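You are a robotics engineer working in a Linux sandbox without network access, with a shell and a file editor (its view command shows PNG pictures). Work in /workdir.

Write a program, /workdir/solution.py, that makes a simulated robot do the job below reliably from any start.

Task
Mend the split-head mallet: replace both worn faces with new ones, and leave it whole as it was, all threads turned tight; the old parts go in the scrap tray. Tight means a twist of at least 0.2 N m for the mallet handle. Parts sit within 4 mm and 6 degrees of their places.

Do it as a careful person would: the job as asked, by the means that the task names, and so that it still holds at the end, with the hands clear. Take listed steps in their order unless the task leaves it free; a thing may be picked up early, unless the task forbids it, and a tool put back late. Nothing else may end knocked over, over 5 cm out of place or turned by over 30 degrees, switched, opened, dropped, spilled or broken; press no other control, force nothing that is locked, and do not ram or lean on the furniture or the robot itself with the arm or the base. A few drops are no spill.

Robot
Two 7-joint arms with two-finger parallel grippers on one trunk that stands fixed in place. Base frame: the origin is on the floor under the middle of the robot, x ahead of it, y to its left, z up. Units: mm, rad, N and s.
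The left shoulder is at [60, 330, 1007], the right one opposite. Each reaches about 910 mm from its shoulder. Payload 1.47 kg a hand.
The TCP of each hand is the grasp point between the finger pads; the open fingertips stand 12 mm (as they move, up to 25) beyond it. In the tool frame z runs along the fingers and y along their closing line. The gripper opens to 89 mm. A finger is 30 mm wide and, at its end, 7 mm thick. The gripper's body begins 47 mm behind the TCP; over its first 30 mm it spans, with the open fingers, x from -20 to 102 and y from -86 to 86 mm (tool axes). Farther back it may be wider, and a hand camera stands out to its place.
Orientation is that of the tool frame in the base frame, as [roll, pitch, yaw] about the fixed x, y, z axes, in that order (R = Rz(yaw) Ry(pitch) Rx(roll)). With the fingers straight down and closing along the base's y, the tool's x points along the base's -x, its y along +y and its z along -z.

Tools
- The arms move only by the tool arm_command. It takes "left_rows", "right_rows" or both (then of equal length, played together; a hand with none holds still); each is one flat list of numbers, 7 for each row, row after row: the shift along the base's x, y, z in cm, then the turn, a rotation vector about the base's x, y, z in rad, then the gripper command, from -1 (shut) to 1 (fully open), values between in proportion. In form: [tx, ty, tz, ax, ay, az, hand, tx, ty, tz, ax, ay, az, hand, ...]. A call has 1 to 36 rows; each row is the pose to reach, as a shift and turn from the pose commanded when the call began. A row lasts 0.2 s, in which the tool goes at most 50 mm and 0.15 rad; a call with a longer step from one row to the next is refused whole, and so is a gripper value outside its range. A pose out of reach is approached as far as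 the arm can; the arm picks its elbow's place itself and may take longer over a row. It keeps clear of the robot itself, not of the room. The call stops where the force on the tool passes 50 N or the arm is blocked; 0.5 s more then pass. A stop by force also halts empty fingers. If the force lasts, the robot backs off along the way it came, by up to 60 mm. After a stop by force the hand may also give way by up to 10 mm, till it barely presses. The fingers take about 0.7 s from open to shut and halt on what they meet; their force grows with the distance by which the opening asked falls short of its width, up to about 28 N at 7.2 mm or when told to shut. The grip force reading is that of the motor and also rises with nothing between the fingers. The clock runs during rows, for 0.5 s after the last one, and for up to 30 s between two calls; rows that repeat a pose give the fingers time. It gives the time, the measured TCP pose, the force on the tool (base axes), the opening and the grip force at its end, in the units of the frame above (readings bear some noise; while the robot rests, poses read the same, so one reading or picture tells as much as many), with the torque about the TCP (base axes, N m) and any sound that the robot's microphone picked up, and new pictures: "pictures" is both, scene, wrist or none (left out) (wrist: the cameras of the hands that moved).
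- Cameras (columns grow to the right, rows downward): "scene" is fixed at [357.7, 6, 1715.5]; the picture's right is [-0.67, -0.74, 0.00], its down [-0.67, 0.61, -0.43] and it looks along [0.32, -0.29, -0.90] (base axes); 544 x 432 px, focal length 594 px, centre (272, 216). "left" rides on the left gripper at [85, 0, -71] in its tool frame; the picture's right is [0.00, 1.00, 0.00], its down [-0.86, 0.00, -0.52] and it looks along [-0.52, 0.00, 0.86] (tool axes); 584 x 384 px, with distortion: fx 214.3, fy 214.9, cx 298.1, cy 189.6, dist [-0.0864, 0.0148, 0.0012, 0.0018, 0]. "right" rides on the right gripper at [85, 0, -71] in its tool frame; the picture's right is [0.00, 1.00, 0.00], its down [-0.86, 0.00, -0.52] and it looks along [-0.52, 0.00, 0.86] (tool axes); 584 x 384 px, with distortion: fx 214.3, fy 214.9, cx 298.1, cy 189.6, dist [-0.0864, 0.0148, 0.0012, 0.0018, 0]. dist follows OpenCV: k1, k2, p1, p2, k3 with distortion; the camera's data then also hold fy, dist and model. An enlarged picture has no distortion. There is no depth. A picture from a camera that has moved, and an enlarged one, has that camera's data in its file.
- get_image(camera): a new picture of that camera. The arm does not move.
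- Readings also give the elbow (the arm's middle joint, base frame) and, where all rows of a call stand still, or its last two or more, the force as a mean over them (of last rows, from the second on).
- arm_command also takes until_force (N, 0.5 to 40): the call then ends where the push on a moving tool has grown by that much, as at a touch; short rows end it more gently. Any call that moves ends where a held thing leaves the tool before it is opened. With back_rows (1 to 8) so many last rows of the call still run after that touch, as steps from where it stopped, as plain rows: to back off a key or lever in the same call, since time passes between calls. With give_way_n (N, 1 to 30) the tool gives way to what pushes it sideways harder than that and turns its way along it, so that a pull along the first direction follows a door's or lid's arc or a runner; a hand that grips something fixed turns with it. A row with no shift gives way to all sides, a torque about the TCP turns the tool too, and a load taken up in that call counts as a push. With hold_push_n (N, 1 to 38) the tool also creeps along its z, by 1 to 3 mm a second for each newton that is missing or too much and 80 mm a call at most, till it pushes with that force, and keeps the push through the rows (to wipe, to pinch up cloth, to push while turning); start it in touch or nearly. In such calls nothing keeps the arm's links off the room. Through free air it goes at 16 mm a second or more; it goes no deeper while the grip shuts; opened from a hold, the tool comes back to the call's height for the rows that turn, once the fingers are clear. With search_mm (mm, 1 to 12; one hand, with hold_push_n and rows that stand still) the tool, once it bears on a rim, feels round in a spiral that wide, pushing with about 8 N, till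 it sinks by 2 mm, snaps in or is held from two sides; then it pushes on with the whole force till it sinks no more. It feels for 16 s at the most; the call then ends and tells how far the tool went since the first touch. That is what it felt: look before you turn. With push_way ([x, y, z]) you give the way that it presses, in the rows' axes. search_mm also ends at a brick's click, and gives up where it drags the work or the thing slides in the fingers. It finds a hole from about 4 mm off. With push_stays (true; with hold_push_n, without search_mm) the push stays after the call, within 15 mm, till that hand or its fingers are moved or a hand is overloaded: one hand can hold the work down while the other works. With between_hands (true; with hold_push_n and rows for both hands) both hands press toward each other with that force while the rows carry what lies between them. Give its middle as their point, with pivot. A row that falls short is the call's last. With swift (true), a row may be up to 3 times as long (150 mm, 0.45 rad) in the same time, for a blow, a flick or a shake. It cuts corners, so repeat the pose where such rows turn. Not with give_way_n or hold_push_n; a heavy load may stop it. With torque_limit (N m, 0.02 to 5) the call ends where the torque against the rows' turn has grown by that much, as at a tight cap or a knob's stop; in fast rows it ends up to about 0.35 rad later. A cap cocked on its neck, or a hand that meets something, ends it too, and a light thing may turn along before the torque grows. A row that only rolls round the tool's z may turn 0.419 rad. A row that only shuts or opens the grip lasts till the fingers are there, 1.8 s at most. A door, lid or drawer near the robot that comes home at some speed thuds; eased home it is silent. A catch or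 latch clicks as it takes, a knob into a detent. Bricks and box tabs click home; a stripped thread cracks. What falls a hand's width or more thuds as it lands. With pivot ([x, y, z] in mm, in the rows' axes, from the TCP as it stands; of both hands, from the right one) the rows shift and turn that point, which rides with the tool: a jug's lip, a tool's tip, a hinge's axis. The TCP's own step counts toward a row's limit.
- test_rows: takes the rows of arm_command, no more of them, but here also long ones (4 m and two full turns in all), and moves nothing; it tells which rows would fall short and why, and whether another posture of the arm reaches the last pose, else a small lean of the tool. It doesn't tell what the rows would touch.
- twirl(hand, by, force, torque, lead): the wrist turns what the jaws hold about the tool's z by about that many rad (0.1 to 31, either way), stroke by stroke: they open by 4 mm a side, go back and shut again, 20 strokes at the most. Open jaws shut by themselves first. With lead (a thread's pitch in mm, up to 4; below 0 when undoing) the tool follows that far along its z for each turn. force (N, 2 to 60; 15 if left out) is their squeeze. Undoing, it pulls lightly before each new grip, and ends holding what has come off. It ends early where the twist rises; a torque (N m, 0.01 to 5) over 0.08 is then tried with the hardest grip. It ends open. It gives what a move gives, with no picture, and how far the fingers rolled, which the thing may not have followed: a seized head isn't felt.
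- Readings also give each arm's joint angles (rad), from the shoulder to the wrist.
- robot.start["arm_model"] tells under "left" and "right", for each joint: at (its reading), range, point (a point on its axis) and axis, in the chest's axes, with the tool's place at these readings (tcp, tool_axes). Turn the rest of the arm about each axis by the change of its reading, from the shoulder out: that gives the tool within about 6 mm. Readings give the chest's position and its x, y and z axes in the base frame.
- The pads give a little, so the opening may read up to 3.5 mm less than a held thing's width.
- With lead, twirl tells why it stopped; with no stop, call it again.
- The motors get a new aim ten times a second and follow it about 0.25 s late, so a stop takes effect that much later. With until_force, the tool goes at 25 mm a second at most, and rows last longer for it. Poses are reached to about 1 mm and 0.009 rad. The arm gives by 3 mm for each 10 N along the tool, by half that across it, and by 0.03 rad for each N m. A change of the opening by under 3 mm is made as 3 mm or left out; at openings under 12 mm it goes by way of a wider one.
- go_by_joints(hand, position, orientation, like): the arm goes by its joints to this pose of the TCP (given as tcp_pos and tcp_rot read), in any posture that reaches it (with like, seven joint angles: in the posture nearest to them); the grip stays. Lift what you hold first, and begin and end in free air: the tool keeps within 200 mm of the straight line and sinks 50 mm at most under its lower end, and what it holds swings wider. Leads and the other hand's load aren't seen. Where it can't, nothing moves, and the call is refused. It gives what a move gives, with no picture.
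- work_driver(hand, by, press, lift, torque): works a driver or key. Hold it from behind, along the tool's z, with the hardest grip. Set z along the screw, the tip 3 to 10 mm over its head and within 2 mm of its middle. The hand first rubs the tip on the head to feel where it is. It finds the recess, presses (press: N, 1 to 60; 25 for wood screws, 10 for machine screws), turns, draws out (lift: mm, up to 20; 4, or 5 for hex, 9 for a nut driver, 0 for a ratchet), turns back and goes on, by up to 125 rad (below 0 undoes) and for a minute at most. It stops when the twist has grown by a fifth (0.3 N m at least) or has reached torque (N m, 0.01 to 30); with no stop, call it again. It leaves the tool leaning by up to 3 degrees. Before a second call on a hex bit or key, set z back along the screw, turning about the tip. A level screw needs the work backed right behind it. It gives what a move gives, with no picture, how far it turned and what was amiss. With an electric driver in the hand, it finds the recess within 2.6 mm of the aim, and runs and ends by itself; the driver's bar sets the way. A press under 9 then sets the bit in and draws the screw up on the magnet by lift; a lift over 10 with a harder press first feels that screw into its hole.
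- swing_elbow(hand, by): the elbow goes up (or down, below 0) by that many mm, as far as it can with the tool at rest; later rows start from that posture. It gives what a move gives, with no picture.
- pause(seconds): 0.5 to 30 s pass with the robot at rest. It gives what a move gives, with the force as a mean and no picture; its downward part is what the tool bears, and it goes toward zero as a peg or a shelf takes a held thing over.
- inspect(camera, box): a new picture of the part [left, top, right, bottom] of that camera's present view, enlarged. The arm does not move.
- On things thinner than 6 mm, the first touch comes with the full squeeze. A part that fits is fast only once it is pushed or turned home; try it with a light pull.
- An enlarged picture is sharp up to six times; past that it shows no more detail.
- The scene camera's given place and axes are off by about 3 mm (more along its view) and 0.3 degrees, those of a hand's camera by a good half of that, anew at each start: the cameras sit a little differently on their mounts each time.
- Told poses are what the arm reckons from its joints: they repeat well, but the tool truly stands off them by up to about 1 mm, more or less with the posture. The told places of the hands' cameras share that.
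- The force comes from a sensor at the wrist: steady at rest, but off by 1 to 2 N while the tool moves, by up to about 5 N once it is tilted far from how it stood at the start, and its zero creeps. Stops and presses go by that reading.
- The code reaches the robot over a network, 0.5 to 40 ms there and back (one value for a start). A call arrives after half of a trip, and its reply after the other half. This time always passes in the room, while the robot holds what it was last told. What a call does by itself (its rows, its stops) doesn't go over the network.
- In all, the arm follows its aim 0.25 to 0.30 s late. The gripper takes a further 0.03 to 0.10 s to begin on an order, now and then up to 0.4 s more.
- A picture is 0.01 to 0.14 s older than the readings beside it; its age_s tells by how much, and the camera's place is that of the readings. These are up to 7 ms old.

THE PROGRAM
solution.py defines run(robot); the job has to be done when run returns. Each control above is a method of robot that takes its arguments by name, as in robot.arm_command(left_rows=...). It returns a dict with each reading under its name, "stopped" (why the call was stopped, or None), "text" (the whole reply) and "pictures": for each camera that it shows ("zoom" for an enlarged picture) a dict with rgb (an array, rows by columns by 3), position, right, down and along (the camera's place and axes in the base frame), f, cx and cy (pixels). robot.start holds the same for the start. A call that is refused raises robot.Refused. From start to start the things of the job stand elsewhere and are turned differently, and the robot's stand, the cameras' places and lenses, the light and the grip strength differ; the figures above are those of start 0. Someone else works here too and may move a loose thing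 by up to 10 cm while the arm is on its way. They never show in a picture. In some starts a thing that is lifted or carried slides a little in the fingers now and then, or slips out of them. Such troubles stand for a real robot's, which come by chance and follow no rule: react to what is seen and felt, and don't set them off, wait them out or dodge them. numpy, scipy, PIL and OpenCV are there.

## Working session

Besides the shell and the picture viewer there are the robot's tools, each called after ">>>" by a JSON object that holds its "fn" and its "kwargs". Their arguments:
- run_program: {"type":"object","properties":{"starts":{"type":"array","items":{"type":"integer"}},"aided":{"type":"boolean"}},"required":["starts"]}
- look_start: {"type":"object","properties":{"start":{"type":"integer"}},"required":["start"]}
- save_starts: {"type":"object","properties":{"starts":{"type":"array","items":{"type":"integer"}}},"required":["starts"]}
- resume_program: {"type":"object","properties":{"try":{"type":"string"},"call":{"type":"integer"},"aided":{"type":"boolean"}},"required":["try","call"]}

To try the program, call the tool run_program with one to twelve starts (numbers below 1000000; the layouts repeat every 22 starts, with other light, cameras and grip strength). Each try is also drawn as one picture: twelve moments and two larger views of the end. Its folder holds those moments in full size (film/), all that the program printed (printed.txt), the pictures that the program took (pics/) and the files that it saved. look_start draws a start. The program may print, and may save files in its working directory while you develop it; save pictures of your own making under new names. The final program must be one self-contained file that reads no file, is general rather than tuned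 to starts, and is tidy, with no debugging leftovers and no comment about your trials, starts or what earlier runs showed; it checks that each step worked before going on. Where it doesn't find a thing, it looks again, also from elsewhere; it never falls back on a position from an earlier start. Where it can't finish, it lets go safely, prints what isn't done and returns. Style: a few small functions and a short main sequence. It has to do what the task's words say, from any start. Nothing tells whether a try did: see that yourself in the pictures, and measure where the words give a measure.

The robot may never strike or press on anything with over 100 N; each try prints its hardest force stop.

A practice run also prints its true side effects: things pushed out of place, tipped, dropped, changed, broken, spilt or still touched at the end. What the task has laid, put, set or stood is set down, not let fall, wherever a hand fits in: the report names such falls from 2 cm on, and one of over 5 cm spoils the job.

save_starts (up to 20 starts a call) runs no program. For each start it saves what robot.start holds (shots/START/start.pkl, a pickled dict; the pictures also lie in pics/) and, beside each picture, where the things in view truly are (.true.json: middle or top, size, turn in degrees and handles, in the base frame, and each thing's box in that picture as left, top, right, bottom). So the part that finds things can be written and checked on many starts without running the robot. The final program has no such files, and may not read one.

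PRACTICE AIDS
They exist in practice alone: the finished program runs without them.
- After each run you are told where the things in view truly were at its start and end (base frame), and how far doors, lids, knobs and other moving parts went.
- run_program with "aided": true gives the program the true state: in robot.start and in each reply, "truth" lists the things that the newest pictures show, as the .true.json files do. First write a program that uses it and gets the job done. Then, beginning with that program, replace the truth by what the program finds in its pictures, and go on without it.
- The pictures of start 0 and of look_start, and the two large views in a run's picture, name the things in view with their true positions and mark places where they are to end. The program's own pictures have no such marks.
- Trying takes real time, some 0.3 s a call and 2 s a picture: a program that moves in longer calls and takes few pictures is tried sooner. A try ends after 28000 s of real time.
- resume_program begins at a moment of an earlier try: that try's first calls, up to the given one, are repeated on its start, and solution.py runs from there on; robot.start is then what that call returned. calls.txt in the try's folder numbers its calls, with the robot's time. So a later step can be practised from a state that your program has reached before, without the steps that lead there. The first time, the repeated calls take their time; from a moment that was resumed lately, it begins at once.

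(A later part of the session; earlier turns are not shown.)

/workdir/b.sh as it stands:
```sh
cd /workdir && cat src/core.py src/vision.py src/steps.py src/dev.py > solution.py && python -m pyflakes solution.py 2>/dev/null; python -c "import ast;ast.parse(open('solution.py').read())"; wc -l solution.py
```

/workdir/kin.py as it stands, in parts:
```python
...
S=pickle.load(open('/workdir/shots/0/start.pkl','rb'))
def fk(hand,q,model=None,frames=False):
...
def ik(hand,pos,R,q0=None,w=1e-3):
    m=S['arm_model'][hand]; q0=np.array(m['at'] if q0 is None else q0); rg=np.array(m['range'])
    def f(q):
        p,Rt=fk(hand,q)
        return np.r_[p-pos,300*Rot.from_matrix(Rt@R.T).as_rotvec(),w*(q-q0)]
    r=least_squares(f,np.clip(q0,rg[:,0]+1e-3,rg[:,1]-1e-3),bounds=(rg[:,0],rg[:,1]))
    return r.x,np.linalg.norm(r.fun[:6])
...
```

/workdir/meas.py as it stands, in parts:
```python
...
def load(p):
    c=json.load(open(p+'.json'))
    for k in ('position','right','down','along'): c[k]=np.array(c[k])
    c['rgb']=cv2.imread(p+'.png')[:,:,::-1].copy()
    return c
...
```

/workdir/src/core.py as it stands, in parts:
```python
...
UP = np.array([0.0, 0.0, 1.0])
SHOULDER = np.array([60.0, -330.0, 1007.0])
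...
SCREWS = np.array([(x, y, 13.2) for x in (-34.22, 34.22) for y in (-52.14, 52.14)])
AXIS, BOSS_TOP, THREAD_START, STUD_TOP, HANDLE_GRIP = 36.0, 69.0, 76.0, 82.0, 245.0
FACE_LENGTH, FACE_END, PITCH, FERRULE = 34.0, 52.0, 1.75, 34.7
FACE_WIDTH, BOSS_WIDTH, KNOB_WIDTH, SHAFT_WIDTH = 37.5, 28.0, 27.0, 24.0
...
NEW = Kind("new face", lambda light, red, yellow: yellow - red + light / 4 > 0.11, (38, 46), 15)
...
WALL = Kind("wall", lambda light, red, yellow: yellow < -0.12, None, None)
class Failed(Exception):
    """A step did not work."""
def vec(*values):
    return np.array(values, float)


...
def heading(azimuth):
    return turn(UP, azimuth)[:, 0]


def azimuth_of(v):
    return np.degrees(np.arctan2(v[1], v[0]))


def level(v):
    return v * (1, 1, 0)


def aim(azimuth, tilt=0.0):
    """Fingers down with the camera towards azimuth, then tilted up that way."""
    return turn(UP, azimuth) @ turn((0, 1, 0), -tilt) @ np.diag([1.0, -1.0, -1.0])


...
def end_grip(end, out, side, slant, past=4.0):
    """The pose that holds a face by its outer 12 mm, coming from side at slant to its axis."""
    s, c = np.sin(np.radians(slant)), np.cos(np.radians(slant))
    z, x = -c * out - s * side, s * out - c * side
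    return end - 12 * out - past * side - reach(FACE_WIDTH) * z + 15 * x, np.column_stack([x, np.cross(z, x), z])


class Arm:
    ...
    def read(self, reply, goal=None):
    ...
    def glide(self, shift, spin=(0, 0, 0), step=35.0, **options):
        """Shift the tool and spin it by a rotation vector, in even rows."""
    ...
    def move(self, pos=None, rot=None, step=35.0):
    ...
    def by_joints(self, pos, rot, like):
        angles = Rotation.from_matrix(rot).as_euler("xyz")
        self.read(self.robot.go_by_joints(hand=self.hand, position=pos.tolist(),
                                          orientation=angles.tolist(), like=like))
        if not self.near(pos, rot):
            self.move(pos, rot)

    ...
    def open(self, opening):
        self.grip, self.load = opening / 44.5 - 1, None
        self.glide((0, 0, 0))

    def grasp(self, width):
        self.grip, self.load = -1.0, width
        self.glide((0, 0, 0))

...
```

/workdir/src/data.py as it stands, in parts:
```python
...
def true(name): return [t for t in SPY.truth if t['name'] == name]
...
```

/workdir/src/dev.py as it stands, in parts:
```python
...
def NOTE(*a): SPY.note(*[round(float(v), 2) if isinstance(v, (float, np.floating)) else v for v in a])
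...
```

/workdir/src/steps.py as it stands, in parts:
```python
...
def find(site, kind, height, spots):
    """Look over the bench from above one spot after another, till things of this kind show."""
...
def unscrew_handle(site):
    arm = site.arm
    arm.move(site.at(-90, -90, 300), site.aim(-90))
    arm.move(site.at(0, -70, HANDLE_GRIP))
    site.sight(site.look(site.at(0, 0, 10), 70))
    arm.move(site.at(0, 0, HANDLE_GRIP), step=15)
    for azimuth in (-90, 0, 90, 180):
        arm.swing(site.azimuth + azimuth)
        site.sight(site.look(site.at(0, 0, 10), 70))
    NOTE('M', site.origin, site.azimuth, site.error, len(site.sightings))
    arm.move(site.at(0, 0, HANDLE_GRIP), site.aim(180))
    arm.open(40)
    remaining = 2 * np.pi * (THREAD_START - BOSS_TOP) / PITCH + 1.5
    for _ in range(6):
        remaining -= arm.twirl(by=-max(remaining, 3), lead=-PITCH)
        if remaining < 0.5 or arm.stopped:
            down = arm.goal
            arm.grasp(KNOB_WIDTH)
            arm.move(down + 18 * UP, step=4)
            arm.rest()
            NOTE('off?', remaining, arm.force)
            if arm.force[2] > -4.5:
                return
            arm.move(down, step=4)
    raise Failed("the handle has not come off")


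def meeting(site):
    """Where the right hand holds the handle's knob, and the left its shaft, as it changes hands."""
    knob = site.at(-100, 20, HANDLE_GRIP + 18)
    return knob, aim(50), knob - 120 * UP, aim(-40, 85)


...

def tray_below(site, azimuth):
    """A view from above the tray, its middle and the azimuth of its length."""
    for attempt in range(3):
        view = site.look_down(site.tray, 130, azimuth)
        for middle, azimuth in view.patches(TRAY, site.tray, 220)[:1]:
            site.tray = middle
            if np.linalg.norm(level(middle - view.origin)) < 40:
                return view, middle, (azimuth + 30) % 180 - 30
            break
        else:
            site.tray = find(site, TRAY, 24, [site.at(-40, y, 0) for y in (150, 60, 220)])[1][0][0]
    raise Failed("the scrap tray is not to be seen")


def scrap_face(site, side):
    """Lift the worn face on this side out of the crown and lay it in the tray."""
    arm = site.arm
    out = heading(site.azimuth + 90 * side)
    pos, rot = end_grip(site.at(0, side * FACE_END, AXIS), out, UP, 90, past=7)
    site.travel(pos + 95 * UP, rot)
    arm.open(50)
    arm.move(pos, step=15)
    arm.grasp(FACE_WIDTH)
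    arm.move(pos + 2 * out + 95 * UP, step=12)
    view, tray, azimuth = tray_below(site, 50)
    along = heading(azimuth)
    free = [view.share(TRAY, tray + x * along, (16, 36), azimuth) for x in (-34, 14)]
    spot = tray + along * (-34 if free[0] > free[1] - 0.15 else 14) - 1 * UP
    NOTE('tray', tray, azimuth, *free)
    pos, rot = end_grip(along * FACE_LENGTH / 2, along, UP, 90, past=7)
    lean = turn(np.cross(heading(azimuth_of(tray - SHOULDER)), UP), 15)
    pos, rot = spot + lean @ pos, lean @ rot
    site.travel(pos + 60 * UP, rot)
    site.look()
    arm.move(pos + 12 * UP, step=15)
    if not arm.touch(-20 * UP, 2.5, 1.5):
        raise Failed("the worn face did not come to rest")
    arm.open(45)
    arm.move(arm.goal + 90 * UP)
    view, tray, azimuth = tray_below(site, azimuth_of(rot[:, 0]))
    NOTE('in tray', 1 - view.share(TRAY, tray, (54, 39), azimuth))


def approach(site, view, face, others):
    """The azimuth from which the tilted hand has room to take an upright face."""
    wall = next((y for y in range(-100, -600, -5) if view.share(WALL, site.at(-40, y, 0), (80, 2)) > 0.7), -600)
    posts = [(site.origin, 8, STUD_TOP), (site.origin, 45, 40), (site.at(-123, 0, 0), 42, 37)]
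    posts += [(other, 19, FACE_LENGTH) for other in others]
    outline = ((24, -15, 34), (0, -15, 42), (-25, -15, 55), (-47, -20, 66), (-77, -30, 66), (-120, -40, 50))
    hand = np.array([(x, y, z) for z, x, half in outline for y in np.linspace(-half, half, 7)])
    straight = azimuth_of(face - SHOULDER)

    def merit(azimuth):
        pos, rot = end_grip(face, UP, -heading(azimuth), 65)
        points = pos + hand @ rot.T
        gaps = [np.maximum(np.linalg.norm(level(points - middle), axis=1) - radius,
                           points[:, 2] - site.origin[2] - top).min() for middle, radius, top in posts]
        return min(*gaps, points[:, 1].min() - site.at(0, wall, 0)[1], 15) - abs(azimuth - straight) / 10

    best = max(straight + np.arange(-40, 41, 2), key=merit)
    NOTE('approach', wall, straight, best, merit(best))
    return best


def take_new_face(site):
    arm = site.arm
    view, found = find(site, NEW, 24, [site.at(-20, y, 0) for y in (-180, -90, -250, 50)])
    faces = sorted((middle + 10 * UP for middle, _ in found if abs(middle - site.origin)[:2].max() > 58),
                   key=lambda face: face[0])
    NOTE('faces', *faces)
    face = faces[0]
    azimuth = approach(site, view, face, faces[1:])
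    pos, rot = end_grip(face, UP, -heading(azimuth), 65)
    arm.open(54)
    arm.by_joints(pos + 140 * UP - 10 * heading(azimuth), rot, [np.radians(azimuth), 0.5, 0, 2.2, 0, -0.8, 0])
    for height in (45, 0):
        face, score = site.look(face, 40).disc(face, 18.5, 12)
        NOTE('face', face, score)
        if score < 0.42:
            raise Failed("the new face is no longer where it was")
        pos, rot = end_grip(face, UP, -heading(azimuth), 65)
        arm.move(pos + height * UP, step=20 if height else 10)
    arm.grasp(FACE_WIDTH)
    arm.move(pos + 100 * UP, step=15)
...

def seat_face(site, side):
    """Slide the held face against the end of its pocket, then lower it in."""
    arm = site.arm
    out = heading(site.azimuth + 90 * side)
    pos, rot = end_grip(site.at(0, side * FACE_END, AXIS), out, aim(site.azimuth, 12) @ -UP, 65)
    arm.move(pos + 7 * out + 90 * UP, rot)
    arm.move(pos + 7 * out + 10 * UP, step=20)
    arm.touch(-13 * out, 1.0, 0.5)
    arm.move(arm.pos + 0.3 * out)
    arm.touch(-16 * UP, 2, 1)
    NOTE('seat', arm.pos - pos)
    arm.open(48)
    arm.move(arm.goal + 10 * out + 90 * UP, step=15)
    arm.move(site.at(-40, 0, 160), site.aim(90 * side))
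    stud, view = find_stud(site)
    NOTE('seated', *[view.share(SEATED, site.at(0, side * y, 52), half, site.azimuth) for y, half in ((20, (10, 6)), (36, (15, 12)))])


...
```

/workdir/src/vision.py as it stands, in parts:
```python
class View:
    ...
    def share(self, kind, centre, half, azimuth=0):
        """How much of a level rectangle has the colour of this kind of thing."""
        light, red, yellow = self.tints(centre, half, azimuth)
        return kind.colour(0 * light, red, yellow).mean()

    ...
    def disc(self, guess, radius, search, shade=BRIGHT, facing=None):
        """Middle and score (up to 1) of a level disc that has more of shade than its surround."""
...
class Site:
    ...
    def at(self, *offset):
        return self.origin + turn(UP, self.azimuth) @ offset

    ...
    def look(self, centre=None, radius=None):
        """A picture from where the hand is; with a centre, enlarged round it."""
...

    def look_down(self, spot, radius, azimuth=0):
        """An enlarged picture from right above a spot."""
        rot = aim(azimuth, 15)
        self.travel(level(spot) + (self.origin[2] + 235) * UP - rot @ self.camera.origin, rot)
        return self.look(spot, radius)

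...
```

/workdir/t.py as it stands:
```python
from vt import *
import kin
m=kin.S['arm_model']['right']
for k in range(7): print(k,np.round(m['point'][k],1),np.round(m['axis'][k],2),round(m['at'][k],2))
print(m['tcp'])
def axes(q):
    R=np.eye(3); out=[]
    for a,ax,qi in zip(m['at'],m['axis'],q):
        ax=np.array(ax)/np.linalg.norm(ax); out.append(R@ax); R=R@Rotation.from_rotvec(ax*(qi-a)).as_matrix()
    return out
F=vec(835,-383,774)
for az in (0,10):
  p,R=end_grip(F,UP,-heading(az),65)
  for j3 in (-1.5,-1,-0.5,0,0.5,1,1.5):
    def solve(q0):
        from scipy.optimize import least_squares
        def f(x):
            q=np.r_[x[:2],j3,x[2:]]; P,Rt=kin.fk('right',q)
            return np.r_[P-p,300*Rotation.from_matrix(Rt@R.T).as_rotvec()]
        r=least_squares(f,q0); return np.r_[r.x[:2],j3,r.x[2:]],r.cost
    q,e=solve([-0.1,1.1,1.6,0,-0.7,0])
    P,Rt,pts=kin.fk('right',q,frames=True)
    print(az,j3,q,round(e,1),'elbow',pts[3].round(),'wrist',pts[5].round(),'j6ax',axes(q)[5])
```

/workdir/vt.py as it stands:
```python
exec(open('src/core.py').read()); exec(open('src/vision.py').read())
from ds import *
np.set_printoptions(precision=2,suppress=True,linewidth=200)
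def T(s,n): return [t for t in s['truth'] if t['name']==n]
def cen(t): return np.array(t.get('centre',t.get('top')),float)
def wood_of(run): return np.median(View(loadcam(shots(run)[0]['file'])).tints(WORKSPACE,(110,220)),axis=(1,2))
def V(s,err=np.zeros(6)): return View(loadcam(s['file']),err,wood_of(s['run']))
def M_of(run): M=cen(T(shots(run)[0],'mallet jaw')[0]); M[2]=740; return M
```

```bash
cd /workdir && cat >> t.py <<'E'
print('flipped')
for az in (-5,5,12):
  p,R=end_grip(F,UP,-heading(az),65)
  for j3 in (-1,-0.6,-0.3,0,0.3,0.6,1):
    q,e=solve([-0.1,1.1,1.6,3,0.7,3]); q=(q+np.pi)%(2*np.pi)-np.pi
    P,Rt,pts=kin.fk('right',q,frames=True)
    print(az,j3,q,round(e,1),'elbow',pts[3].round(),'wrist',pts[5].round(),'j6ax',axes(q)[5])
E
python t.py | sed -n '/flipped/,$p'; cat runs/018_start54/printed.txt | cut -c1-300; python - <<'E'
import cv2
a=cv2.imread('/workdir/runs/018_start54/film/11_338s.png'); print(a.shape)
E
```

```text
flipped
-5 -1 [ 0.68  1.33 -1.    1.43  2.82  0.44 -1.84] 0.0 elbow [ 314. -180. 1050.] wrist [ 616. -290.  908.] j6ax [ 0.38 -0.3   0.87]
-5 -0.6 [ 0.41  1.08 -0.6   1.38  2.94  0.34 -2.41] 0.0 elbow [ 327. -246. 1108.] wrist [ 629. -314.  941.] j6ax [ 0.22 -0.76  0.61]
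-5 -0.3 [ 0.17  0.98 -0.3   1.36  3.07  0.31 -2.81] 0.0 elbow [ 330. -298. 1128.] wrist [ 633. -340.  955.] j6ax [ 0.06 -0.95  0.3 ]
-5 0 [-0.07  0.95  0.    1.36 -3.08  0.31  3.09] 0.0 elbow [ 329. -348. 1134.] wrist [ 632. -369.  959.] j6ax [-0.11 -0.99 -0.04]
-5 0.3 [-0.31  0.98  0.3   1.38 -2.96  0.33  2.73] 0.0 elbow [ 323. -398. 1129.] wrist [ 627. -396.  953.] j6ax [-0.25 -0.9  -0.37]
-5 0.6 [-0.54  1.07  0.6   1.4  -2.87  0.38  2.36] 0.0 elbow [ 313. -448. 1110.] wrist [ 619. -418.  939.] j6ax [-0.36 -0.68 -0.64]
-5 1 [-0.82  1.32  1.    1.45 -2.8   0.5   1.85] 0.0 elbow [ 292. -511. 1053.] wrist [ 603. -436.  909.] j6ax [-0.43 -0.24 -0.87]
5 -1 [ 0.65  1.3  -1.    1.51  2.72  0.68 -1.88] 0.0 elbow [ 318. -191. 1059.] wrist [ 604. -330.  911.] j6ax [ 0.43 -0.27  0.86]
5 -0.6 [ 0.38  1.05 -0.6   1.46  2.66  0.53 -2.26] 0.0 elbow [ 328. -256. 1114.] wrist [ 616. -343.  934.] j6ax [ 0.38 -0.6   0.7 ]
5 -0.3 [ 0.15  0.97 -0.3   1.42  2.66  0.44 -2.52] 0.0 elbow [ 329. -304. 1131.] wrist [ 623. -357.  946.] j6ax [ 0.32 -0.79  0.53]
5 0 [-0.08  0.95  0.    1.38  2.69  0.35 -2.79] 0.0 elbow [ 328. -351. 1135.] wrist [ 628. -375.  955.] j6ax [ 0.23 -0.92  0.31]
5 0.3 [-0.31  0.99  0.3   1.34  2.78  0.27 -3.12] 0.0 elbow [ 324. -398. 1127.] wrist [ 633. -399.  959.] j6ax [ 0.1  -1.    0.02]
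5 0.6 [-0.54  1.09  0.6   1.3   2.97  0.21  2.7 ] 0.0 elbow [ 316. -448. 1103.] wrist [ 632. -433.  952.] j6ax [-0.1  -0.92 -0.39]
5 1 [-0.82  1.37  1.    1.32 -2.89  0.23  1.81] 0.0 elbow [ 292. -514. 1039.] wrist [ 615. -476.  906.] j6ax [-0.39 -0.27 -0.88]
12 -1 [ 0.6   1.29 -1.    1.53  2.65  0.84 -1.91] 0.0 elbow [ 324. -203. 1062.] wrist [ 600. -359.  913.] j6ax [ 0.46 -0.24  0.86]
12 -0.6 [ 0.34  1.05 -0.6   1.48  2.51  0.66 -2.21] 0.0 elbow [ 330. -267. 1116.] wrist [ 611. -368.  931.] j6ax [ 0.46 -0.51  0.73]
12 -0.3 [ 0.12  0.97 -0.3   1.44  2.45  0.54 -2.4 ] 0.0 elbow [ 330. -313. 1132.] wrist [ 617. -377.  941.] j6ax [ 0.43 -0.66  0.61]
12 0 [-0.1   0.95  0.    1.4   2.41  0.43 -2.59] 0.0 elbow [ 327. -357. 1135.] wrist [ 623. -387.  949.] j6ax [ 0.39 -0.79  0.47]
12 0.3 [-0.32  0.99  0.3   1.36  2.4   0.31 -2.81] 0.0 elbow [ 323. -400. 1127.] wrist [ 630. -401.  955.] j6ax [ 0.33 -0.9   0.29]
12 0.6 [-0.52  1.09  0.6   1.29  2.47  0.17 -3.13] 0.0 elbow [ 317. -443. 1105.] wrist [ 636. -424.  959.] j6ax [ 0.21 -0.98  0.01]
12 1 [-0.79  1.41  1.    1.17 -2.97  0.02  1.82] 0.0 elbow [ 298. -508. 1026.] wrist [ 628. -502.  907.] j6ax [-0.35 -0.33 -0.88]
FAILED the right arm did not get to [ 819. -385.  784.] 
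(400, 640, 3)
```

View /workdir/runs/018_start54/film/11_338s.png

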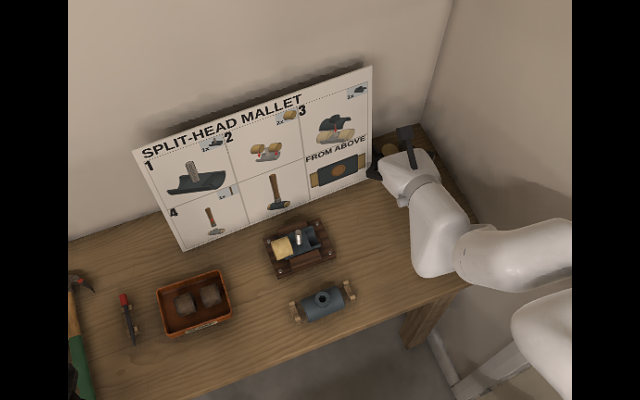

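```bash
cd /workdir && cat > t.py <<'E'
from vt import *
import kin, json, glob
m=kin.S['arm_model']['right']
def axes(q):
    R=np.eye(3); out=[]
    for a,ax,qi in zip(m['at'],m['axis'],q):
        ax=np.array(ax)/np.linalg.norm(ax); out.append(R@ax); R=R@Rotation.from_rotvec(ax*(qi-a)).as_matrix()
    return out
LAY={}
for s in range(22):
    TT={}
    for f in glob.glob(f'shots/{s}/pics/*.true.json')+glob.glob(f'shots/{s}/*.true.json'):
        j=json.load(open(f)); L=j if isinstance(j,list) else j.get('things',j)
        for t in L: TT[(t['name'],tuple(np.round(t.get('centre',t.get('top'))[:2])))]=t
    LAY[s]=([k[1][1] for k in TT if k[0]=='mallet jaw'][0],sorted(k[1] for k in TT if k[0]=='new face'))
EDGE={6:-135,8:-240,10:-212,15:-261,16:-215,1:-220,14:-215,17:-240,21:-212,2:-235}
outline = ((24, -15, 31), (0, -15, 39), (-25, -15, 54), (-47, -20, 64), (-77, -30, 64), (-120, -40, 50))
hand = np.array([(x, y, z) for z, x, half in outline for y in np.linspace(-half, half, 7)])
import pickle; pickle.dump(LAY,open('pics/lay.pkl','wb'))
for s,(My,Fs) in LAY.items():
    M=vec(705,My,740)
    for i,F in enumerate(Fs):
        face=vec(*F,774); straight=azimuth_of(face-SHOULDER)
        posts=[(M,8,82),(M,45,40),(M+(-123,0,0),42,37)]+[(vec(*o,740),19,34) for o in Fs[i+1:]]
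        def gap(az):
            pos,rot=end_grip(face,UP,-heading(az),65); P=pos+hand@rot.T
            g=[np.maximum(np.linalg.norm(level(P-c),axis=1)-r,P[:,2]-740-t).min() for c,r,t in posts]
            leaf=np.maximum(795+0.3*(P[:,2]-740)-P[:,0],My+EDGE.get(s,-261)-P[:,1]).min()
            return min(*g,leaf,P[:,1].min()-My+366,15)
        az=max(straight+np.arange(-20,41,2),key=lambda a:gap(a)-abs(a-straight-5)/10)
        p,R=end_grip(face,UP,-heading(az),65)
        qh,e=kin.ik('right',p+140*UP,R,[np.radians(straight)+0.45,0.6,-0.6,1.9,2.6,0.6,-2.3],w=1e-2); q=qh
        for h in np.linspace(140,0,6): q,e2=kin.ik('right',p+h*UP,R,q,w=1e-2)
        pts=kin.fk('right',q,frames=True)[2]; b=pts[5]-70*axes(q)[5]
        if gap(az)<15 or abs(az-straight-5)>2 or abs(q[4])>2.9: print(s,(int(F[0]),int(F[1]-My)),f'az{az:.0f} d{az-straight:.0f} gap{gap(az):.0f}',qh[4:],q,round(e+e2,1),'wall',round(min(pts[5][1],pts[3][1],b[1])-My+366),'low',(b-M).round())
E
python t.py
```

```text
0 (646, -119) az2 d4 gap15 [ 2.87  0.39 -2.83] [ 0.54  0.56 -0.57  2.29  2.98  0.78 -2.76] 0.0 wall 268 low [-279.  -34.  191.]
0 (729, -118) az2 d4 gap15 [ 2.69  0.37 -2.48] [ 0.57  0.78 -0.63  1.96  2.92  0.66 -2.55] 0.0 wall 281 low [-205.  -27.  172.]
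1 (643, -143) az5 d4 gap15 [ 2.88  0.39 -2.85] [ 0.58  0.55 -0.56  2.3   2.98  0.79 -2.77] 0.0 wall 234 low [-285.  -68.  191.]
2 (622, -105) az7 d8 gap15 [ 2.75  0.43 -2.81] [ 0.49  0.49 -0.52  2.38  2.88  0.85 -2.8 ] 0.0 wall 260 low [-308.  -42.  193.]
2 (742, -182) az-3 d4 gap15 [ 2.65  0.35 -2.42] [ 0.46  0.82 -0.63  1.88  2.9   0.63 -2.52] 0.0 wall 239 low [-184.  -70.  169.]
3 (608, -175) az-4 d4 gap15 [ 2.94  0.4  -2.97] [ 0.36  0.46 -0.49  2.41  3.    0.83 -2.86] 0.0 wall 226 low [-303.  -73.  199.]
3 (726, -136) az1 d4 gap15 [ 2.69  0.37 -2.49] [ 0.55  0.78 -0.63  1.97  2.92  0.66 -2.56] 0.0 wall 269 low [-205.  -39.  173.]
4 (617, -293) az-15 d4 gap15 [ 2.86  0.39 -2.82] [ 0.25  0.56 -0.58  2.27  2.98  0.78 -2.75] 0.0 wall 154 low [-273. -146.  190.]
4 (734, -142) az0 d4 gap15 [ 2.68  0.36 -2.46] [ 0.53  0.8  -0.63  1.93  2.91  0.65 -2.54] 0.0 wall 265 low [-197.  -43.  171.]
5 (663, -108) az13 d4 gap15 [ 2.81  0.39 -2.72] [ 0.76  0.63 -0.61  2.2   2.96  0.75 -2.69] 0.0 wall 245 low [-277.  -62.  185.]
5 (700, -224) az2 d4 gap15 [ 2.75  0.38 -2.59] [ 0.58  0.71 -0.63  2.08  2.94  0.7  -2.62] 0.0 wall 173 low [-230. -133.  178.]
6 (595, -184) az6 d4 gap15 [ 2.97  0.4  -3.03] [ 0.48  0.41 -0.45  2.47  3.    0.85 -2.91] 0.0 wall 179 low [-328. -120.  203.]
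6 (840, -311) az-20 d-12 gap15 [ 2.73 -0.08 -2.09] [ 0.51  1.34 -0.91  1.16  3.03  0.09 -2.03] 0.0 wall 195 low [ -63. -133.  124.]
7 (580, -104) az4 d4 gap15 [ 2.98  0.41 -3.05] [ 0.34  0.36 -0.35  2.52  3.01  0.87 -2.97] 0.0 wall 263 low [-338.  -35.  207.]
8 (635, -125) az11 d4 gap15 [ 2.89  0.4  -2.86] [ 0.69  0.54 -0.56  2.31  2.98  0.79 -2.78] 0.0 wall 227 low [-300.  -77.  192.]
8 (819, -314) az-19 d-10 gap10 [ 2.78  0.02 -2.17] [ 0.56  1.26 -0.9   1.34  3.05  0.21 -2.1 ] 0.0 wall 184 low [ -86. -140.  130.]
9 (675, -182) az-4 d4 gap15 [ 2.79  0.39 -2.67] [ 0.48  0.65 -0.62  2.16  2.96  0.73 -2.66] 0.0 wall 232 low [-244.  -71.  182.]
9 (725, -321) az-28 d-10 gap15 [ 2.95  0.15 -2.33] [ 0.65  1.24 -1.04  1.72  3.05  0.37 -1.97] 0.0 wall 213 low [-154. -117.  118.]
10 (714, -152) az8 d4 gap15 [ 2.72  0.37 -2.53] [ 0.68  0.75 -0.63  2.02  2.93  0.68 -2.58] 0.0 wall 224 low [-227.  -85.  175.]
10 (831, -256) az20 d24 gap13 [ 2.07  0.72 -1.97] [ 0.25  1.03 -0.56  1.48  2.34  0.8  -2.2 ] 0.0 wall 94 low [-135. -241.  140.]
11 (622, -134) az6 d4 gap15 [ 2.92  0.4  -2.94] [ 0.55  0.48 -0.51  2.37  2.99  0.81 -2.83] 0.0 wall 235 low [-304.  -66.  197.]
11 (705, -162) az3 d4 gap15 [ 2.74  0.38 -2.57] [ 0.59  0.72 -0.63  2.06  2.94  0.7  -2.6 ] 0.0 wall 232 low [-228.  -74.  177.]
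12 (588, -262) az-3 d4 gap15 [ 2.97  0.41 -3.04] [ 0.32  0.4  -0.44  2.48  3.01  0.86 -2.92] 0.0 wall 130 low [-323. -167.  203.]
12 (646, -163) az8 d4 gap15 [ 2.87  0.39 -2.83] [ 0.64  0.56 -0.57  2.28  2.98  0.78 -2.76] 0.0 wall 204 low [-286.  -99.  190.]
13 (623, -108) az13 d4 gap15 [ 2.91  0.4  -2.9 ] [ 0.7   0.51 -0.53  2.34  2.99  0.8  -2.81] 0.0 wall 235 low [-312.  -69.  195.]
13 (671, -189) az5 d4 gap15 [ 2.81  0.39 -2.71] [ 0.63  0.63 -0.61  2.19  2.96  0.75 -2.69] 0.0 wall 192 low [-261. -112.  184.]
14 (723, -106) az12 d4 gap15 [ 2.69  0.37 -2.48] [ 0.74  0.78 -0.63  1.96  2.92  0.66 -2.55] 0.0 wall 258 low [-223.  -55.  172.]
14 (735, -277) az-3 d4 gap15 [ 2.67  0.36 -2.45] [ 0.48  0.81 -0.63  1.92  2.91  0.64 -2.53] 0.0 wall 142 low [-191. -166.  170.]
15 (663, -275) az-3 d4 gap15 [ 2.82  0.39 -2.73] [ 0.48  0.62 -0.6   2.21  2.97  0.75 -2.7 ] 0.0 wall 135 low [-255. -167.  185.]
15 (803, -299) az-14 d-6 gap9 [ 2.77  0.13 -2.26] [ 0.55  1.12 -0.8   1.5   3.05  0.34 -2.28] 0.0 wall 173 low [-108. -143.  147.]
16 (835, -253) az24 d28 gap8 [ 2.02  0.81 -1.95] [ 0.23  1.06 -0.57  1.44  2.27  0.86 -2.17] 0.0 wall 82 low [-132. -258.  137.]
17 (614, -229) az1 d4 gap15 [ 2.94  0.4  -2.97] [ 0.45  0.46 -0.5   2.4   3.    0.82 -2.86] 0.0 wall 155 low [-305. -144.  198.]
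17 (740, -278) az-3 d4 gap15 [ 2.66  0.36 -2.43] [ 0.47  0.82 -0.63  1.89  2.9   0.63 -2.52] 0.0 wall 141 low [-187. -167.  169.]
18 (601, -231) az1 d4 gap15 [ 2.96  0.4  -3.01] [ 0.41  0.43 -0.46  2.45  3.    0.84 -2.89] 0.0 wall 151 low [-316. -147.  201.]
18 (657, -97) az20 d10 gap15 [ 2.6   0.45 -2.61] [ 0.69  0.6  -0.56  2.22  2.8   0.82 -2.68] 0.0 wall 231 low [-288.  -80.  183.]
19 (622, -88) az24 d18 gap15 [ 2.35  0.54 -2.56] [ 0.54  0.51 -0.54  2.36  2.59  0.94 -2.71] 0.0 wall 222 low [-321.  -91.  186.]
19 (717, -163) az3 d4 gap15 [ 2.71  0.37 -2.52] [ 0.59  0.75 -0.63  2.01  2.93  0.68 -2.58] 0.0 wall 233 low [-217.  -75.  175.]
20 (642, -80) az34 d22 gap15 [ 2.21  0.63 -2.43] [ 0.61  0.59 -0.55  2.24  2.49  0.96 -2.63] 0.0 wall 202 low [-302. -121.  179.]
20 (732, -156) az8 d4 gap15 [ 2.68  0.36 -2.47] [ 0.66  0.79 -0.63  1.94  2.92  0.65 -2.54] 0.0 wall 224 low [-210.  -87.  171.]
21 (683, -236) az-8 d4 gap15 [ 2.75  0.38 -2.6 ] [ 0.4   0.7  -0.63  2.09  2.94  0.71 -2.62] 0.0 wall 197 low [-227. -106.  178.]
```

```bash
cd /workdir && cp -r src src_018 && python - <<'E'
import re
def sub(f,a,b):
    s=open(f).read(); assert s.count(a)==1,(f,a,s.count(a)); open(f,'w').write(s.replace(a,b))
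sub('src/core.py','82.0, 245.0','82.0, 243.0')
sub('src/vision.py','''    def look_down(self, spot, radius, azimuth=0):
        """An enlarged picture from right above a spot."""
        rot = aim(azimuth, 15)''','''    def look_down(self, spot, radius):
        """An enlarged picture from right above a spot."""
        rot = aim(azimuth_of(spot - SHOULDER), 15)''')
f='src/steps.py'
sub(f,'arm.move(down + 18 * UP, step=4)','arm.glide(site.at(0, 0, HANDLE_GRIP + 25) - down, step=4)')
sub(f,'HANDLE_GRIP + 18)','HANDLE_GRIP + 22)')
sub(f,'def tray_below(site, azimuth):','def tray_below(site):')
sub(f,'site.look_down(site.tray, 130, azimuth)','site.look_down(site.tray, 130)')
sub(f,'tray_below(site, 50)','tray_below(site)')
sub(f,'tray_below(site, azimuth_of(rot[:, 0]))','tray_below(site)')
s=open(f).read()
a=s.index('def approach('); b=s.index('def seat_face(')
s=s[:a]+'''def approach(site, view, face, others):
    """How far from the straight way the tilted hand has most room to take an upright face."""
    def pale(places, half):
        return next((p for p in places if view.share(WALL, p, half) > 0.7), places[-1])

    wall = pale([site.at(-40, y, 0) for y in range(-100, -600, -5)], (80, 2))[1]
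    edge = pale([level(site.at(112, 0, 0)) * (1, 0, 0) + (0, y, site.origin[2] + 30) for y in np.arange(wall + 25, 200, 3)], (6, 1))[1]
    foot = pale([vec(x, edge + 15, site.origin[2]) for x in site.origin[0] + np.arange(60, 200, 3)], (1, 8))[0]
    posts = [(site.origin, 8, STUD_TOP), (site.origin, 45, 40), (site.at(-123, 0, 0), 42, 37)]
    posts += [(other, 19, FACE_LENGTH) for other in others]
    outline = ((24, -15, 31), (0, -15, 39), (-25, -15, 54), (-47, -20, 64), (-77, -30, 64), (-120, -40, 50))
    hand = np.array([(x, y, z) for z, x, half in outline for y in np.linspace(-half, half, 7)])

    def merit(slew):
        pos, rot = end_grip(face, UP, -heading(azimuth_of(face - SHOULDER) + slew), 65)
        x, y, z = (pos + hand @ rot.T - site.origin[2] * UP).T
        gaps = [np.maximum(np.hypot(x - post[0], y - post[1]) - radius, z - top) for post, radius, top in posts]
        gaps += [y - wall, np.maximum(foot + 0.3 * z - x, edge - y)]
        return min(np.min(gaps), 15) - abs(slew - 12) / 10

    best = max([*range(-30, -7, 2), *range(6, 37, 2)], key=merit)
    NOTE('approach', wall - site.origin[1], edge - site.origin[1], foot, best, merit(best))
    return best


def take_new_face(site):
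    arm = site.arm
    view, found = find(site, NEW, 24, [site.at(-20, y, 0) for y in (-180, -90, 50)])
    faces = sorted((middle + 10 * UP for middle, _ in found if abs(middle - site.origin)[:2].max() > 58),
                   key=lambda face: face[0])
    NOTE('faces', *faces)
    face = faces[0]
    slew, straight = approach(site, view, face, faces[1:]), azimuth_of(face - SHOULDER)
    posture = [0.6, 0.6, -0.8, 2.2, 2.5, 0.6, -2.2] if slew > 0 else [0, 0.5, 0, 2.2, 0, -0.8, 0]
    side = -heading(straight + slew)
    pos, rot = end_grip(face, UP, side, 65)
    drawn_back = pos + 170 * UP - max(face[0] - 620, 0) * heading(straight)
    arm.open(54)
    arm.by_joints(drawn_back, rot, posture)
    arm.by_joints(pos + 130 * UP + 10 * side, rot, posture)
    for height in (45, 0):
        face, score = site.look(face, 40).disc(face, 18.5, 12)
        NOTE('face', face, score)
        if score < 0.42:
            raise Failed("the new face is no longer where it was")
        pos, rot = end_grip(face, UP, side, 65)
        arm.open(48)
        arm.move(pos + height * UP, step=20 if height else 10)
    arm.grasp(FACE_WIDTH)
    arm.move(pos + 100 * UP, step=15)
    arm.move(drawn_back)
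    arm.by_joints(site.at(-95, -130, 200), aim(0, 10), [0, 0.2, 0, 2.0, 0, 0.85, 0])


'''+s[b:]
open(f,'w').write(s)
E
sh b.sh; python -c "
for s in range(61,130): print(s,s%22,end=' | ')"
```

```text
710 solution.py
61 17 | 62 18 | 63 19 | 64 20 | 65 21 | 66 0 | 67 1 | 68 2 | 69 3 | 70 4 | 71 5 | 72 6 | 73 7 | 74 8 | 75 9 | 76 10 | 77 11 | 78 12 | 79 13 | 80 14 | 81 15 | 82 16 | 83 17 | 84 18 | 85 19 | 86 20 | 87 21 | 88 0 | 89 1 | 90 2 | 91 3 | 92 4 | 93 5 | 94 6 | 95 7 | 96 8 | 97 9 | 98 10 | 99 11 | 100 12 | 101 13 | 102 14 | 103 15 | 104 16 | 105 17 | 106 18 | 107 19 | 108 20 | 109 21 | 110 0 | 111 1 | 112 2 | 113 3 | 114 4 | 115 5 | 116 6 | 117 7 | 118 8 | 119 9 | 120 10 | 121 11 | 122 12 | 123 13 | 124 14 | 125 15 | 126 16 | 127 17 | 128 18 | 129 19 | 
```

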